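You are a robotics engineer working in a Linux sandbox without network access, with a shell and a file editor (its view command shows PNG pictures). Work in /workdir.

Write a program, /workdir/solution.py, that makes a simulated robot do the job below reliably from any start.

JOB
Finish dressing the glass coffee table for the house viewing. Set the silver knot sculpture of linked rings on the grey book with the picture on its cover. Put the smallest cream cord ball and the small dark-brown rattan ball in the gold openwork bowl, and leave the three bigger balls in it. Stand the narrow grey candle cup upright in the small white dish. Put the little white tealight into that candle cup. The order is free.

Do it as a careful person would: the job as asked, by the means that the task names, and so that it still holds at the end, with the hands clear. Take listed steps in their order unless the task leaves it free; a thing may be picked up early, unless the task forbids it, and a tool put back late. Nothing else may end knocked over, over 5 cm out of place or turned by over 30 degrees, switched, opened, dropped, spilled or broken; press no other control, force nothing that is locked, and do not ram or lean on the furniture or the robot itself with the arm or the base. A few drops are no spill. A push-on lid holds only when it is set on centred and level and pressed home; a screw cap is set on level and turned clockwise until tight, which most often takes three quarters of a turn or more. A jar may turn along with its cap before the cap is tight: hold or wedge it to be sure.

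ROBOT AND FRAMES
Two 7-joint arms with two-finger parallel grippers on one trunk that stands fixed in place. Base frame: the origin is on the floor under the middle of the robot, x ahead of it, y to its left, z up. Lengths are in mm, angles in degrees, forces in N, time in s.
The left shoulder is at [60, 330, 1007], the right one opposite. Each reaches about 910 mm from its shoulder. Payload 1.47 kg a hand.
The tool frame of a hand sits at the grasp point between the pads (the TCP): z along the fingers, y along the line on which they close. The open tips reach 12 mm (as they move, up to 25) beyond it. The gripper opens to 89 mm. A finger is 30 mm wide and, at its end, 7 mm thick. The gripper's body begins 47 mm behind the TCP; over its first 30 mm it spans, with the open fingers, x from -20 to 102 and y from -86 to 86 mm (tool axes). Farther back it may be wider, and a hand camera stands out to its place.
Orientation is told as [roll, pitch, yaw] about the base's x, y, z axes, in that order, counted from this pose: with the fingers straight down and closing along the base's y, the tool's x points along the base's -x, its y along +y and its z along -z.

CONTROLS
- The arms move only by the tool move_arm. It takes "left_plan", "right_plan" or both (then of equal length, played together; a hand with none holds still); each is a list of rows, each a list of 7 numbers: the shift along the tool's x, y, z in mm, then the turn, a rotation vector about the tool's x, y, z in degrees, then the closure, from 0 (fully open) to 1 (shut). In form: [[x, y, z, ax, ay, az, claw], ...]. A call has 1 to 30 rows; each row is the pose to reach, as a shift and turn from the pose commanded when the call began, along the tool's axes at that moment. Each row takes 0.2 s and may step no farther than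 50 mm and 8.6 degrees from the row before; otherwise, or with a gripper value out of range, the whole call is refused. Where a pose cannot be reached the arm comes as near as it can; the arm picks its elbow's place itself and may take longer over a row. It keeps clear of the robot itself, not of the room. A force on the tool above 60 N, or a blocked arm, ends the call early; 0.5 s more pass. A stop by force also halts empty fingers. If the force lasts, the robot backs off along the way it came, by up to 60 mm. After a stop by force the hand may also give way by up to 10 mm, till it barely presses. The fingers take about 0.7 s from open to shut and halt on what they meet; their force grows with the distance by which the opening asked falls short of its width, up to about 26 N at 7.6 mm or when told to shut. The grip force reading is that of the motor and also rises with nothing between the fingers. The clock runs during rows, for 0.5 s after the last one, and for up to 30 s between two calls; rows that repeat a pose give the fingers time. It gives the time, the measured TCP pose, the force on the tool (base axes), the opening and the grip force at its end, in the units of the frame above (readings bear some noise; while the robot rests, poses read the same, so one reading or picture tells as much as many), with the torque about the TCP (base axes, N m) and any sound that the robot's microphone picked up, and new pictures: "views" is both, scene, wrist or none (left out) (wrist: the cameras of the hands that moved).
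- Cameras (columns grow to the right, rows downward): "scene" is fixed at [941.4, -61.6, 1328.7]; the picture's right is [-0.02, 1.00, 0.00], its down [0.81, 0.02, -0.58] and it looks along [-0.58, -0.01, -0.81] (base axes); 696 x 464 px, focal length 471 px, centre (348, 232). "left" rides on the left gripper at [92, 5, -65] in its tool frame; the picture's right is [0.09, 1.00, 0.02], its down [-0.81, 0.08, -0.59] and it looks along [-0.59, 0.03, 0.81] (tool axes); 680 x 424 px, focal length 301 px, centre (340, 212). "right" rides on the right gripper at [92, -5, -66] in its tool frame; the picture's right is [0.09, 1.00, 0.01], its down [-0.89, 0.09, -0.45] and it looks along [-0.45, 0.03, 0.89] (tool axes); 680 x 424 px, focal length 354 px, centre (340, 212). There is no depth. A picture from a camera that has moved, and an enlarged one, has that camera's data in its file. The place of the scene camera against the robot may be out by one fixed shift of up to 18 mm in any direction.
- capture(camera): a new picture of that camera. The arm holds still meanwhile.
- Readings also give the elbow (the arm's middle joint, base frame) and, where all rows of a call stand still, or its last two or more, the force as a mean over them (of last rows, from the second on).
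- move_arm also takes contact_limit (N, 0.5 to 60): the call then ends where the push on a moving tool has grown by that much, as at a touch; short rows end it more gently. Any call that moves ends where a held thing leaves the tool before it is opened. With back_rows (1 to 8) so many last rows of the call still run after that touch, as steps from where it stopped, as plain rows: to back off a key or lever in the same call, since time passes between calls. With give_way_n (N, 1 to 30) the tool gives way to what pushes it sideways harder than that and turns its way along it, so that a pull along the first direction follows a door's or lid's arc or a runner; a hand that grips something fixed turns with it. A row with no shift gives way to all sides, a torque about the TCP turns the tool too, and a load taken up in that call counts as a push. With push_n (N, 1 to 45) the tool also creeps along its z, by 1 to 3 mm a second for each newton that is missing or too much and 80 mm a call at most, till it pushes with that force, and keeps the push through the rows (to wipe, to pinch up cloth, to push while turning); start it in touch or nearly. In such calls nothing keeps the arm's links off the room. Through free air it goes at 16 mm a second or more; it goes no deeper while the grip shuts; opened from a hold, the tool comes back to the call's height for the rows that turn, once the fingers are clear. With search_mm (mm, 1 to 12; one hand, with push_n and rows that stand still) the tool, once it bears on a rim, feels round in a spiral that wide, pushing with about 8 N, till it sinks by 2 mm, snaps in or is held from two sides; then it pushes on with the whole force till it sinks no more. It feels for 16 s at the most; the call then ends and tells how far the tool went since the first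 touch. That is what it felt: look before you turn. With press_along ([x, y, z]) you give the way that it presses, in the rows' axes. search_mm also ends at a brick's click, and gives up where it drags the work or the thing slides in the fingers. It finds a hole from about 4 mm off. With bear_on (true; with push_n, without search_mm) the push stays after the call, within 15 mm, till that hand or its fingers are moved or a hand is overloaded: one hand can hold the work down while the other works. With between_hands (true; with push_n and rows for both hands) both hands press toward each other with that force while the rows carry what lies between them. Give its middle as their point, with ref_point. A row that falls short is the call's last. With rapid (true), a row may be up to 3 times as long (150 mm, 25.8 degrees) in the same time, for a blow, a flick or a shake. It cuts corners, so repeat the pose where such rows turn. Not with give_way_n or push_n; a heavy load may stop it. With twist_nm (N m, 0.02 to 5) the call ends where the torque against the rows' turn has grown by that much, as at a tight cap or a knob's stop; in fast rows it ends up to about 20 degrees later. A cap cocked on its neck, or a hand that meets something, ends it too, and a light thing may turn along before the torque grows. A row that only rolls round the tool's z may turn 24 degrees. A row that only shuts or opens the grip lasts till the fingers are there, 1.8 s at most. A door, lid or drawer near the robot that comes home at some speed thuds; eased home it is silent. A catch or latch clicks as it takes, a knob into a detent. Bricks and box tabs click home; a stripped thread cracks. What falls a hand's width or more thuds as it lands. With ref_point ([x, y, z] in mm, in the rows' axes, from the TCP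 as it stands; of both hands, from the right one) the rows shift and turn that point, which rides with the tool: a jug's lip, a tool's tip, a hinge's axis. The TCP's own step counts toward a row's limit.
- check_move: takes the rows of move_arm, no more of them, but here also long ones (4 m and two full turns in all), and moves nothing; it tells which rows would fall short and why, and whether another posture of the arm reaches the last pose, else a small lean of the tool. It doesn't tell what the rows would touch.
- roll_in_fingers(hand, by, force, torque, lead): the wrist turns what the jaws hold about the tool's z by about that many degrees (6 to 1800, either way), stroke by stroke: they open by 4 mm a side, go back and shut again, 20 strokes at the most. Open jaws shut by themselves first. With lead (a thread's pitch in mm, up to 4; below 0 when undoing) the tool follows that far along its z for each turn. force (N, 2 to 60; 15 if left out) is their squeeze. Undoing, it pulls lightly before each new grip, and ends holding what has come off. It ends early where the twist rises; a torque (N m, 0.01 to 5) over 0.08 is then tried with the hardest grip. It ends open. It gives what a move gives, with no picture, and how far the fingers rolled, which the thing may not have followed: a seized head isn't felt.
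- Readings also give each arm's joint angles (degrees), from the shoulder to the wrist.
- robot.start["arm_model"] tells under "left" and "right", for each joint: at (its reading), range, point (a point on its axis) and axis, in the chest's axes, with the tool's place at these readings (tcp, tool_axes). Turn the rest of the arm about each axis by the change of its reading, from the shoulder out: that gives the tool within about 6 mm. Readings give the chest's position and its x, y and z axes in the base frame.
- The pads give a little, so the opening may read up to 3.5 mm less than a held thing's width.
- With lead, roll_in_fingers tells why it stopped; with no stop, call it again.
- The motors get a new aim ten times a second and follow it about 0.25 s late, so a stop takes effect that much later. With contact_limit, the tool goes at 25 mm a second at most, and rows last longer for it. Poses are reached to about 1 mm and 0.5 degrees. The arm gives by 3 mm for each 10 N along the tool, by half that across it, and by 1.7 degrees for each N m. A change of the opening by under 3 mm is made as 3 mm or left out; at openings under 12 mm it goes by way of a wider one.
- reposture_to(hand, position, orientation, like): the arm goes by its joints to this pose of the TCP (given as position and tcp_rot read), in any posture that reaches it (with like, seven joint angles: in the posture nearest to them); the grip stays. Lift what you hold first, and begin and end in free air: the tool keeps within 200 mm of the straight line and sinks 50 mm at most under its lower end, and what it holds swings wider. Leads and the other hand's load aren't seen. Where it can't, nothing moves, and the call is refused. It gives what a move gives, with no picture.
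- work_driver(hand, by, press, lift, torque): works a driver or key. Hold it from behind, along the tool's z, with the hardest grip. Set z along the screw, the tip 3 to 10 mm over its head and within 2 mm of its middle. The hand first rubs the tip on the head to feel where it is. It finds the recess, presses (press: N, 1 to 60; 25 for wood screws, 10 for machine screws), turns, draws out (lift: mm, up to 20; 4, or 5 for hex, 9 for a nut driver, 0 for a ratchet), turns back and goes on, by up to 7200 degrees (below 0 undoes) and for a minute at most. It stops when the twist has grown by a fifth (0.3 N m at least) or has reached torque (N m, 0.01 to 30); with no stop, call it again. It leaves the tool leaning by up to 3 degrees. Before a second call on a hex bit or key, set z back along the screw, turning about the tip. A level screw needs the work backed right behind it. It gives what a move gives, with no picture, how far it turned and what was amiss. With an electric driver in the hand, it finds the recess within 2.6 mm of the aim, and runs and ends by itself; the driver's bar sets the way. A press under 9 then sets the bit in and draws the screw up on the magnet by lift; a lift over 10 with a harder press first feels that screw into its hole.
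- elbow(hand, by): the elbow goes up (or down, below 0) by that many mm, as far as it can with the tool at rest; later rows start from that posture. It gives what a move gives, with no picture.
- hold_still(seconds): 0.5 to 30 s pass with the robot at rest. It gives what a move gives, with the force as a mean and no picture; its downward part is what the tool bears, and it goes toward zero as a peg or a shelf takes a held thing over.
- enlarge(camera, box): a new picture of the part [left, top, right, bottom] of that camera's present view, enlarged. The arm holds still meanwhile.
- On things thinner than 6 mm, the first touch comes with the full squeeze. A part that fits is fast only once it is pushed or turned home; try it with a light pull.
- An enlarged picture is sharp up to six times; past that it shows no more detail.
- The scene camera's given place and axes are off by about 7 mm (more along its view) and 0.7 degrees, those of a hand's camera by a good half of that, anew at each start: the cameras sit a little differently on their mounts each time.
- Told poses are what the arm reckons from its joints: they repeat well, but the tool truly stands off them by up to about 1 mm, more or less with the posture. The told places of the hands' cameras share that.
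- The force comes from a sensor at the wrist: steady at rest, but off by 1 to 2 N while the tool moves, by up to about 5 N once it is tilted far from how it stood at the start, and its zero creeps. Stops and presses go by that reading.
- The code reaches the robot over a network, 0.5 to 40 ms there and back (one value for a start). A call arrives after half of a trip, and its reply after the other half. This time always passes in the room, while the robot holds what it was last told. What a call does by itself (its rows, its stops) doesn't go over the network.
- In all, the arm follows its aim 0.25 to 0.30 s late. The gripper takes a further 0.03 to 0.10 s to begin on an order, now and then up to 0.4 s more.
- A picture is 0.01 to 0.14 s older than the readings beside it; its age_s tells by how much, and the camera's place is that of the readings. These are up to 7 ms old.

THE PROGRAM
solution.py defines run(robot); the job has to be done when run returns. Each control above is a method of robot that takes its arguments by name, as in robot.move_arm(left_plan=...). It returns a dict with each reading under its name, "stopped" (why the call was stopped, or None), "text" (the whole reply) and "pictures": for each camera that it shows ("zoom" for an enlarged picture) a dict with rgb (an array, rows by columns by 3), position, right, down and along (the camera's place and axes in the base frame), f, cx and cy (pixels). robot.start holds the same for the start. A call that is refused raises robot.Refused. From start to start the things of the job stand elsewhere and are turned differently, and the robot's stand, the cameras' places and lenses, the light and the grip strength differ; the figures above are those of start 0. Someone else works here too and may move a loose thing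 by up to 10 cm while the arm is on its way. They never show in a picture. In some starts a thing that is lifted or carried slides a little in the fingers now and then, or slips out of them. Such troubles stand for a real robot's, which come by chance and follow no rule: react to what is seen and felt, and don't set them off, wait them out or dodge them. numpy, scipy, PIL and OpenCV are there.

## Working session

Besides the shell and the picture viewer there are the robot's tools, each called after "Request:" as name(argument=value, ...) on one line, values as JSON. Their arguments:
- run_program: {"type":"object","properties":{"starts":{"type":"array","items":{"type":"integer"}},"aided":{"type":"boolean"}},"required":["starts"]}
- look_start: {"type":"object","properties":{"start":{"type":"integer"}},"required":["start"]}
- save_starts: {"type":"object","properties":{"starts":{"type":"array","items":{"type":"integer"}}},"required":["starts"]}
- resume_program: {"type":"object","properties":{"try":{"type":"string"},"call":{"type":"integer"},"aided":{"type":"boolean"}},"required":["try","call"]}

Start 0 reads:
t: 0.0
left_position: [343.8, 186.5, 826.9]
left_tcp_rot: [-0.1, 0.0, 0.0]
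left_contact_force: [0.0, 0.0, 0.0]
left_ft_torque: [0.0, 0.0, 0.0]
left_width: 88.8
left_finger_force: 0.1
left_joint angles: [59.6, -17.4, -35.1, 157.9, -16.3, 37.6, -141.2]
left_elbow: [61.9, 386.0, 1299.0]
right_position: [541.3, -201.9, 736.9]
right_tcp_rot: [0.0, 0.0, 0.0]
right_contact_force: [0.0, 0.0, 0.0]
right_ft_torque: [0.0, 0.0, 0.0]
right_width: 88.8
right_finger_force: 0.1
right_joint angles: [-21.9, 34.8, 36.6, 120.1, -35.3, 36.1, -140.6]
right_elbow: [259.0, -376.0, 1223.0]
chest position: [-0.0, -0.0, 1006.7]
chest axes: [[1.0, 0.0, 0.0], [0.0, 1.0, 0.0], [0.0, 0.0, 1.0]]
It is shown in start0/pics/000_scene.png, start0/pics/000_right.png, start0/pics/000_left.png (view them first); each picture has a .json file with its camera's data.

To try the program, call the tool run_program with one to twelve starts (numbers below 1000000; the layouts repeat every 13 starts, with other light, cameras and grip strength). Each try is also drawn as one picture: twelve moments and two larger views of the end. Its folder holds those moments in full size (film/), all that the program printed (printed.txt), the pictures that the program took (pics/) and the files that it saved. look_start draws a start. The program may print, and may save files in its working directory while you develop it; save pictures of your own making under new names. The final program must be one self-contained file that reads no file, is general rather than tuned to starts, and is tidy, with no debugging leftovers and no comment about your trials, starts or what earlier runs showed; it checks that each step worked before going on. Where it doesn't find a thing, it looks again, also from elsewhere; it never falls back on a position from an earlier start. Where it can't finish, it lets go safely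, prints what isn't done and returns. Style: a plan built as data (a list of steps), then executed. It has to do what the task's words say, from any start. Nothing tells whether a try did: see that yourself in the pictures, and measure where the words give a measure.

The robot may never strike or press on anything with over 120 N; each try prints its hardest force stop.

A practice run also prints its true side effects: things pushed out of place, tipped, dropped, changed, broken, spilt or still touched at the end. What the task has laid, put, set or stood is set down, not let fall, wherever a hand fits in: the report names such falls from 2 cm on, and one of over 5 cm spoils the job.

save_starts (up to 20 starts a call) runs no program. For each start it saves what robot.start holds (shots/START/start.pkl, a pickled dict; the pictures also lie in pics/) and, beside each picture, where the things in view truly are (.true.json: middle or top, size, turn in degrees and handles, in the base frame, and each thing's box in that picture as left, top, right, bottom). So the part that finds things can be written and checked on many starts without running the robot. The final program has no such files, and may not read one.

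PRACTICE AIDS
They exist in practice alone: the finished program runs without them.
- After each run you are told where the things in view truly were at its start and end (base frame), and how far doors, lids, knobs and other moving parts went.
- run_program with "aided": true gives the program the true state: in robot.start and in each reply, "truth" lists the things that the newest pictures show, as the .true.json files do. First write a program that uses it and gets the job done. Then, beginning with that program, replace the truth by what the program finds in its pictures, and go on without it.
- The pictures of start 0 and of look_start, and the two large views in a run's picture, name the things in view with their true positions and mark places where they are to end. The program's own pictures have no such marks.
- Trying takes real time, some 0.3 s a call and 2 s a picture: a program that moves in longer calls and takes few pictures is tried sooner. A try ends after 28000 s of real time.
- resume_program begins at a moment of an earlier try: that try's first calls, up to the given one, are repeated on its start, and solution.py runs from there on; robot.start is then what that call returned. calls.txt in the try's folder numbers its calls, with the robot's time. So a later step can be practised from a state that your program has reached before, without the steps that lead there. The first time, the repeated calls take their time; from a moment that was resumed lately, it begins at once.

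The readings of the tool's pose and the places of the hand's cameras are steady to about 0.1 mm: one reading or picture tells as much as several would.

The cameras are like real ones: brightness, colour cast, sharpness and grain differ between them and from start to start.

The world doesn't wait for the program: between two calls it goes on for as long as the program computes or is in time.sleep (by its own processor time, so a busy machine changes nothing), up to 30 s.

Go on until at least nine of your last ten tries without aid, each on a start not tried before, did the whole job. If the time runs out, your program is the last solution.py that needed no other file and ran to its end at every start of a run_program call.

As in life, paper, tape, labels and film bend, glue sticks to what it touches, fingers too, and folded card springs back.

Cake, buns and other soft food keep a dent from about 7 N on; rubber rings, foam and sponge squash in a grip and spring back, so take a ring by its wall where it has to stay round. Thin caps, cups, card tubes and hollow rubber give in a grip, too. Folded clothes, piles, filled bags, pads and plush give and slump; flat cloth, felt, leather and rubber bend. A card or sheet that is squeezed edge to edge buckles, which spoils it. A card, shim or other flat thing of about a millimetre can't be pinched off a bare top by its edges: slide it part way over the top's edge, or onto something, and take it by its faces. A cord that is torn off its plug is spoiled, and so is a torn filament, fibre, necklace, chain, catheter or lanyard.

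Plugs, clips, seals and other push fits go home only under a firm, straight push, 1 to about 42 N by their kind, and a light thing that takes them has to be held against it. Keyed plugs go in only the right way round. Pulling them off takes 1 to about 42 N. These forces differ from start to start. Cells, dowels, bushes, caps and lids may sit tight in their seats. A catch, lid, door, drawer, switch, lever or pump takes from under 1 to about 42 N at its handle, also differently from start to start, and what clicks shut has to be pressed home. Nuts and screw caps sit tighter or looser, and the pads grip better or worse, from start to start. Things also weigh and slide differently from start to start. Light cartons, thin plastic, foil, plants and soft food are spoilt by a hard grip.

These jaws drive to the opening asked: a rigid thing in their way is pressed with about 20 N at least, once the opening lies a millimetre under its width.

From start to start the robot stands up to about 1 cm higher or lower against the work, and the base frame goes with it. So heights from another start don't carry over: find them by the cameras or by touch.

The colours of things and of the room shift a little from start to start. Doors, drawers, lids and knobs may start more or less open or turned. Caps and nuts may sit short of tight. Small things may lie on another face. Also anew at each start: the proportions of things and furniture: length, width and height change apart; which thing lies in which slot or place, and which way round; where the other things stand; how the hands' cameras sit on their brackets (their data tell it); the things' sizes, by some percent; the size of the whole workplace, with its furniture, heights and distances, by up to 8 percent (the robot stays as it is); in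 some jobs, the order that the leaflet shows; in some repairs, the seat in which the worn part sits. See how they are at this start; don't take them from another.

```bash
cd /workdir; ls -laR . | head -50; cat start0/pics/*.json; nproc; free -g; python3 -c "import cv2, scipy, numpy; print(cv2.__version__, scipy.__version__, numpy.__version__)"; pip list 2>/dev/null
```

```text
.:
total 16
drwxr-xr-x  4 agent agent 4096 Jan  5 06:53 .
drwxr-xr-x 22 root  root  4096 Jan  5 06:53 ..
drwxr-xr-x  2 agent agent 4096 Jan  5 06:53 pics
drwxr-xr-x  3 agent agent 4096 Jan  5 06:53 start0

./pics:
total 8
drwxr-xr-x 2 agent agent 4096 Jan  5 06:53 .
drwxr-xr-x 4 agent agent 4096 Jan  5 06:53 ..

./start0:
total 12
drwxr-xr-x 3 agent agent 4096 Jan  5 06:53 .
drwxr-xr-x 4 agent agent 4096 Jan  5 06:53 ..
drwxr-xr-x 2 agent agent 4096 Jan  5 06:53 pics

./start0/pics:
total 1316
drwxr-xr-x 2 agent agent   4096 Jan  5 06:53 .
drwxr-xr-x 3 agent agent   4096 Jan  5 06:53 ..
-rw-r--r-- 1 agent agent    196 Jan  1  1970 000_left.json
-rw-r--r-- 1 agent agent 450408 Jan  1  1970 000_left.png
-rw-r--r-- 1 agent agent    197 Jan  1  1970 000_right.json
-rw-r--r-- 1 agent agent 402535 Jan  1  1970 000_right.png
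-rw-r--r-- 1 agent agent    195 Jan  1  1970 000_scene.json
-rw-r--r-- 1 agent agent 469605 Jan  1  1970 000_scene.png
{"position": [250.4, 192.2, 892.3], "right": [-0.0853, 0.9961, -0.0237], "down": [0.8066, 0.0829, 0.5852], "along": [0.5849, 0.0308, -0.8105], "f": 300.9, "cx": 340.0, "cy": 212.0, "age_s": 0.032}{"position": [449.8, -206.6, 802.8], "right": [-0.0946, 0.9954, -0.0125], "down": [0.8883, 0.0901, 0.4505], "along": [0.4496, 0.0315, -0.8927], "f": 354.4, "cx": 340.0, "cy": 212.0, "age_s": 0.052}{"position": [941.4, -61.6, 1328.7], "right": [-0.0206, 0.9998, 0.0], "down": [0.8142, 0.0168, -0.5804], "along": [-0.5802, -0.012, -0.8144], "f": 471.0, "cx": 348.0, "cy": 232.0, "age_s": 0.043}2
               total        used        free      shared  buff/cache   available
Mem:               3           0           3           0           0           3
Swap:              0           0           0
4.12.0 1.16.1 2.3.5
```

View /workdir/start0/pics/000_scene.png

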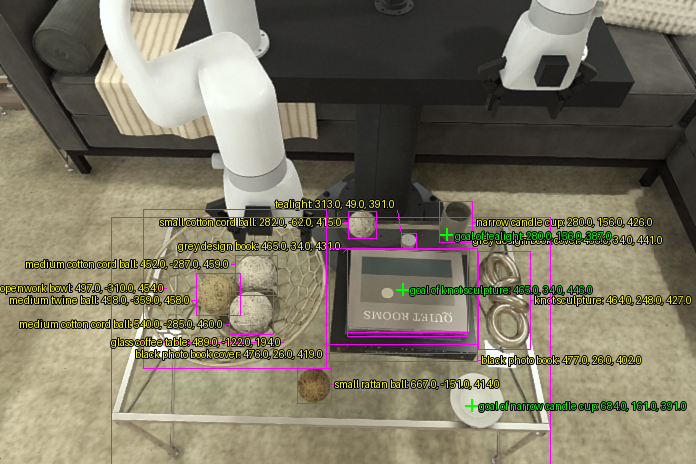

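View /workdir/start0/pics/000_right.png

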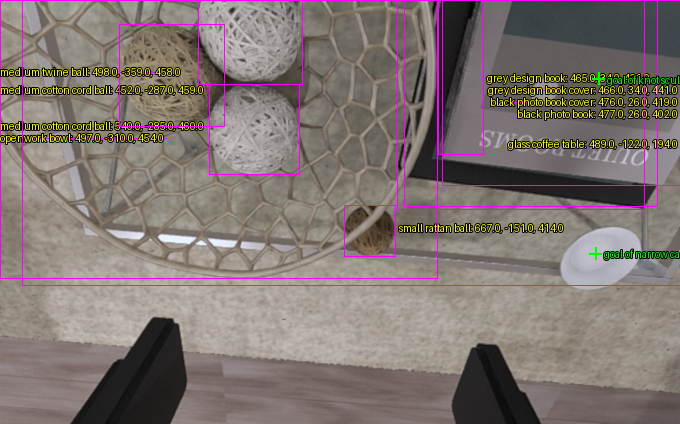

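View /workdir/start0/pics/000_left.png

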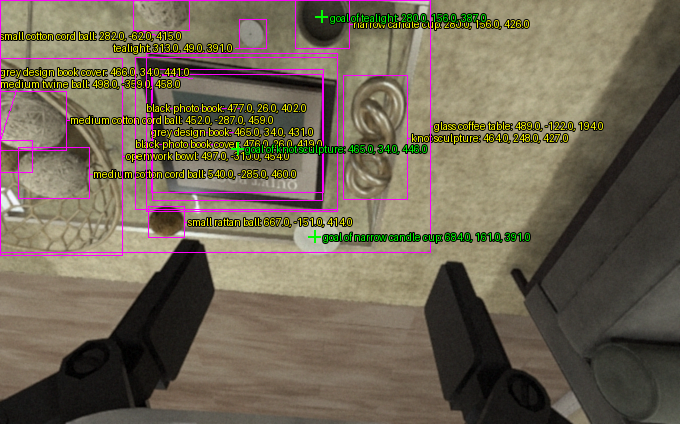

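Request:
save_starts(starts=[0,1,2,3,4,5,6,7,8,9,10,11,12,13,14,15,16,17,18,19])

```text
shots/0: start.pkl, pics/000_scene.true.json, pics/000_right.true.json, pics/000_left.true.json
shots/1: start.pkl, pics/000_scene.true.json, pics/000_right.true.json, pics/000_left.true.json
shots/2: start.pkl, pics/000_scene.true.json, pics/000_right.true.json, pics/000_left.true.json
shots/3: start.pkl, pics/000_scene.true.json, pics/000_right.true.json, pics/000_left.true.json
shots/4: start.pkl, pics/000_scene.true.json, pics/000_right.true.json, pics/000_left.true.json
shots/5: start.pkl, pics/000_scene.true.json, pics/000_right.true.json, pics/000_left.true.json
shots/6: start.pkl, pics/000_scene.true.json, pics/000_right.true.json, pics/000_left.true.json
shots/7: start.pkl, pics/000_scene.true.json, pics/000_right.true.json, pics/000_left.true.json
shots/8: start.pkl, pics/000_scene.true.json, pics/000_right.true.json, pics/000_left.true.json
shots/9: start.pkl, pics/000_scene.true.json, pics/000_right.true.json, pics/000_left.true.json
shots/10: start.pkl, pics/000_scene.true.json, pics/000_right.true.json, pics/000_left.true.json
shots/11: start.pkl, pics/000_scene.true.json, pics/000_right.true.json, pics/000_left.true.json
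shots/12: start.pkl, pics/000_scene.true.json, pics/000_right.true.json, pics/000_left.true.json
shots/13: start.pkl, pics/000_scene.true.json, pics/000_right.true.json, pics/000_left.true.json
shots/14: start.pkl, pics/000_scene.true.json, pics/000_right.true.json, pics/000_left.true.json
shots/15: start.pkl, pics/000_scene.true.json, pics/000_right.true.json, pics/000_left.true.json
shots/16: start.pkl, pics/000_scene.true.json, pics/000_right.true.json, pics/000_left.true.json
shots/17: start.pkl, pics/000_scene.true.json, pics/000_right.true.json, pics/000_left.true.json
shots/18: start.pkl, pics/000_scene.true.json, pics/000_right.true.json, pics/000_left.true.json
shots/19: start.pkl, pics/000_scene.true.json, pics/000_right.true.json, pics/000_left.true.json
```

```bash
cd /workdir; ls shots/0 shots/0/pics; cat shots/0/pics/000_scene.true.json; python3 -c "
import pickle
s=pickle.load(open('shots/0/start.pkl','rb'))
for k,v in s.items():
    if k=='pictures':
        for c,p in v.items(): print(c,{a:(b if a!='rgb' else b.shape) for a,b in p.items()})
    else: print(k,repr(v))
"; python3 -c "
import pkgutil
print([m.name for m in pkgutil.iter_modules() if 'site-packages' in str(m.module_finder) or 'dist-packages' in str(m.module_finder)])"; python3 --version; which gcc g++ cc
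```

```text
shots/0:
pics
start.pkl

shots/0/pics:
000_left.json
000_left.png
000_left.true.json
000_right.json
000_right.png
000_right.true.json
000_scene.json
000_scene.png
000_scene.true.json
{"time_s": 0.0, "things": [{"name": "knot sculpture", "centre": [464.0, 248.0, 427.0], "size": [243.0, 104.0, 97.0], "yaw": 180.0, "tilt": 0, "foot_top_z": [378.0, 475.0], "box": [478, 251, 530, 349]}, {"name": "grey design book", "centre": [465.0, 34.0, 431.0], "size": [245.0, 189.0, 22.0], "yaw": -91.0, "tilt": 0, "foot_top_z": [420.0, 443.0], "box": [347, 248, 467, 336]}, {"name": "small cotton cord ball", "centre": [282.0, -62.0, 415.0], "size": [66.0, 67.0, 67.0], "yaw": 100.0, "tilt": 17, "foot_top_z": [373.0, 457.0], "box": [348, 211, 376, 238]}, {"name": "small rattan ball", "centre": [667.0, -151.0, 414.0], "size": [65.0, 65.0, 65.0], "yaw": 90.0, "tilt": 17, "foot_top_z": [373.0, 455.0], "box": [297, 368, 331, 403]}, {"name": "narrow candle cup", "centre": [280.0, 156.0, 426.0], "size": [64.0, 62.0, 86.0], "yaw": -166.0, "tilt": 0, "foot_top_z": [383.0, 470.0], "box": [439, 201, 472, 242]}, {"name": "trinket dish", "top": [684.0, 161.0, 391.0], "size": [51.0, 51.0], "yaw": -170.0}, {"name": "tealight", "centre": [313.0, 49.0, 391.0], "size": [36.0, 36.0, 16.0], "yaw": -97.0, "tilt": 0, "foot_top_z": [383.0, 399.0], "box": [401, 233, 416, 249]}, {"name": "votive", "top": [280.0, 156.0, 387.0], "size": [37.0, 37.0], "yaw": -166.0}, {"name": "medium cotton cord ball", "centre": [540.0, -285.0, 460.0], "size": [87.0, 87.0, 88.0], "yaw": -162.0, "tilt": 73, "foot_top_z": [399.0, 521.0], "box": [229, 291, 273, 334]}, {"name": "medium cotton cord ball", "centre": [452.0, -287.0, 459.0], "size": [87.0, 87.0, 88.0], "yaw": -154.0, "tilt": 1, "foot_top_z": [414.0, 503.0], "box":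 [235, 255, 277, 295]}, {"name": "openwork bowl", "centre": [497.0, -310.0, 454.0], "size": [352.0, 343.0, 141.0], "yaw": -156.0, "tilt": 0, "foot_top_z": [383.0, 525.0], "box": [143, 209, 326, 368]}, {"name": "medium twine ball", "centre": [498.0, -359.0, 458.0], "size": [87.0, 87.0, 88.0], "yaw": -159.0, "tilt": 45, "foot_top_z": [384.0, 532.0], "box": [196, 273, 240, 315]}, {"name": "grey design book cover", "centre": [466.0, 34.0, 441.0], "handles": [[558.0, 32.0, 441.0]], "moves": "turns", "axis": [-0.02, -1.0, 0.0], "pivot": [373.0, 36.0, 441.0], "now": -0.0, "shut_open": [0.0, 175.0], "box": [347, 249, 469, 332]}, {"name": "glass coffee table", "centre": [489.0, -122.0, 194.0], "size": [861.0, 491.0, 378.0], "yaw": 90.0, "tilt": 0, "foot_top_z": [5.0, 383.0], "box": [111, 217, 550, 464]}, {"name": "black photo book cover", "centre": [476.0, 26.0, 419.0], "handles": [[361.0, 31.0, 419.0]], "moves": "turns", "axis": [0.04, 1.0, 0.0], "pivot": [592.0, 22.0, 419.0], "now": -0.0, "shut_open": [0.0, 175.0], "box": [329, 248, 477, 353]}, {"name": "black photo book", "centre": [477.0, 26.0, 402.0], "size": [296.0, 236.0, 37.0], "yaw": 88.0, "tilt": 0, "foot_top_z": [383.0, 420.0], "box": [329, 344, 477, 361]}]}stopped None
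text 't: 0.0\nleft_position: [343.8, 186.5, 826.9]\nleft_tcp_rot: [-0.1, 0.0, 0.0]\nleft_contact_force: [0.0, 0.0, 0.0]\nleft_ft_torque: [0.0, 0.0, 0.0]\nleft_width: 88.8\nleft_finger_force: 0.1\nleft_joint angles: [59.6, -17.4, -35.1, 157.9, -16.3, 37.6, -141.2]\nleft_elbow: [61.9, 386.0, 1299.0]\nright_position: [541.3, -201.9, 736.9]\nright_tcp_rot: [0.0, 0.0, 0.0]\nright_contact_force: [0.0, 0.0, 0.0]\nright_ft_torque: [0.0, 0.0, 0.0]\nright_width: 88.8\nright_finger_force: 0.1\nright_joint angles: [-21.9, 34.8, 36.6, 120.1, -35.3, 36.1, -140.6]\nright_elbow: [259.0, -376.0, 1223.0]\nchest position: [-0.0, -0.0, 1006.7]\nchest axes: [[1.0, 0.0, 0.0], [0.0, 1.0, 0.0], [0.0, 0.0, 1.0]]'
t 0.0
left_position [343.8, 186.5, 826.9]
left_tcp_rot [-0.1, 0.0, 0.0]
left_contact_force [0.0, 0.0, 0.0]
left_ft_torque [0.0, 0.0, 0.0]
left_width 88.8
left_finger_force 0.1
left_joint angles [59.6, -17.4, -35.1, 157.9, -16.3, 37.6, -141.2]
left_elbow [61.9, 386.0, 1299.0]
right_position [541.3, -201.9, 736.9]
right_tcp_rot [0.0, 0.0, 0.0]
right_contact_force [0.0, 0.0, 0.0]
right_ft_torque [0.0, 0.0, 0.0]
right_width 88.8
right_finger_force 0.1
right_joint angles [-21.9, 34.8, 36.6, 120.1, -35.3, 36.1, -140.6]
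right_elbow [259.0, -376.0, 1223.0]
chest position [-0.0, -0.0, 1006.7]
chest axes [[1.0, 0.0, 0.0], [0.0, 1.0, 0.0], [0.0, 0.0, 1.0]]
scene {'position': array([ 941.4,  -61.6, 1328.7]), 'right': array([-0.0206,  0.9998,  0.    ]), 'down': array([ 0.8142,  0.0168, -0.5804]), 'along': array([-0.5802, -0.012 , -0.8144]), 'f': 471.0, 'cx': 348.0, 'cy': 232.0, 'age_s': 0.043, 'rgb': (464, 696, 3)}
right {'position': array([ 449.8, -206.6,  802.8]), 'right': array([-0.0946,  0.9954, -0.0125]), 'down': array([0.8883, 0.0901, 0.4505]), 'along': array([ 0.4496,  0.0315, -0.8927]), 'f': 354.4, 'cx': 340.0, 'cy': 212.0, 'age_s': 0.052, 'rgb': (424, 680, 3)}
left {'position': array([250.4, 192.2, 892.3]), 'right': array([-0.0853,  0.9961, -0.0237]), 'down': array([0.8066, 0.0829, 0.5852]), 'along': array([ 0.5849,  0.0308, -0.8105]), 'f': 300.9, 'cx': 340.0, 'cy': 212.0, 'age_s': 0.032, 'rgb': (424, 680, 3)}
arm_model {'left': {'at': [59.6, -17.43, -35.08, 157.92, -16.28, 37.59, -141.16], 'range': [[-175.0, 175.0], [-116.0, 118.0], [-175.0, 175.0], [-3.0, 181.0], [-175.0, 175.0], [-95.0, 178.0], [-175.0, 175.0]], 'point': [[60.0, 330.0, 0.0], [60.0, 330.0, 0.0], [15.6, 405.7, 279.5], [62.3, 385.6, 292.4], [284.7, 234.4, 66.6], [284.7, 234.4, 66.6], [343.9, 186.7, -30.4]], 'axis': [[0.0, 0.0, -1.0], [0.8625, 0.506, 0.0], [0.1516, -0.2584, -0.9541], [0.4284, 0.887, -0.1722], [-0.4753, 0.3833, 0.792], [0.6267, 0.7793, -0.001], [0.0001, 0.0013, 1.0]], 'slides': [False, False, False, False, False, False, False], 'tcp': [343.9, 186.5, -180.2], 'tool_axes': [[-1.0, -0.0006, 0.0001], [-0.0006, 1.0, -0.0013], [-0.0001, -0.0013, -1.0]]}, 'right': {'at': [-21.86, 34.82, 36.65, 120.13, -35.34, 36.07, -140.64], 'range': [[-175.0, 175.0], [-116.0, 118.0], [-175.0, 175.0], [-3.0, 181.0], [-175.0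, 175.0], [-95.0, 178.0], [-175.0, 175.0]], 'point': [[60.0, -330.0, 0.0], [60.0, -330.0, 0.0], [215.3, -392.3, 240.5], [259.0, -376.1, 216.5], [482.8, -250.3, -23.2], [482.8, -250.3, -23.2], [541.5, -202.1, -120.2]], 'axis': [[0.0, 0.0, 1.0], [0.3723, 0.9281, 0.0], [0.53, -0.2126, 0.8209], [-0.1561, 0.9271, 0.3408], [0.4548, 0.3738, -0.8083], [-0.6344, 0.773, 0.0004], [-0.0003, 0.0003, -1.0]], 'slides': [False, False, False, False, False, False, False], 'tcp': [541.5, -202.0, -270.0], 'tool_axes': [[-1.0, -0.0003, 0.0003], [-0.0003, 1.0, 0.0003], [-0.0003, 0.0003, -1.0]]}}
['OpenGL', 'PIL', 'absl', 'etils', 'fsspec', 'glfw', 'importlib_resources', 'mujoco', 'numpy', 'scipy', 'typing_extensions', 'zipp']
Python 3.13.15which: no gcc in (/usr/local/sbin:/usr/local/bin:/usr/sbin:/usr/bin:/sbin:/bin)
which: no g++ in (/usr/local/sbin:/usr/local/bin:/usr/sbin:/usr/bin:/sbin:/bin)
which: no cc in (/usr/local/sbin:/usr/local/bin:/usr/sbin:/usr/bin:/sbin:/bin)
```

```bash
cd /workdir; mkdir -p dev; python3 -c "
from PIL import Image
for k in range(0,18,6):
    im=Image.new('RGB',(696*2,464*3))
    for i in range(6):
        im.paste(Image.open(f'shots/{k+i}/pics/000_scene.png'),(696*(i%2),464*(i//2)))
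    im.save(f'dev/sheet{k}.png')
"
```

```text
(no output)
```

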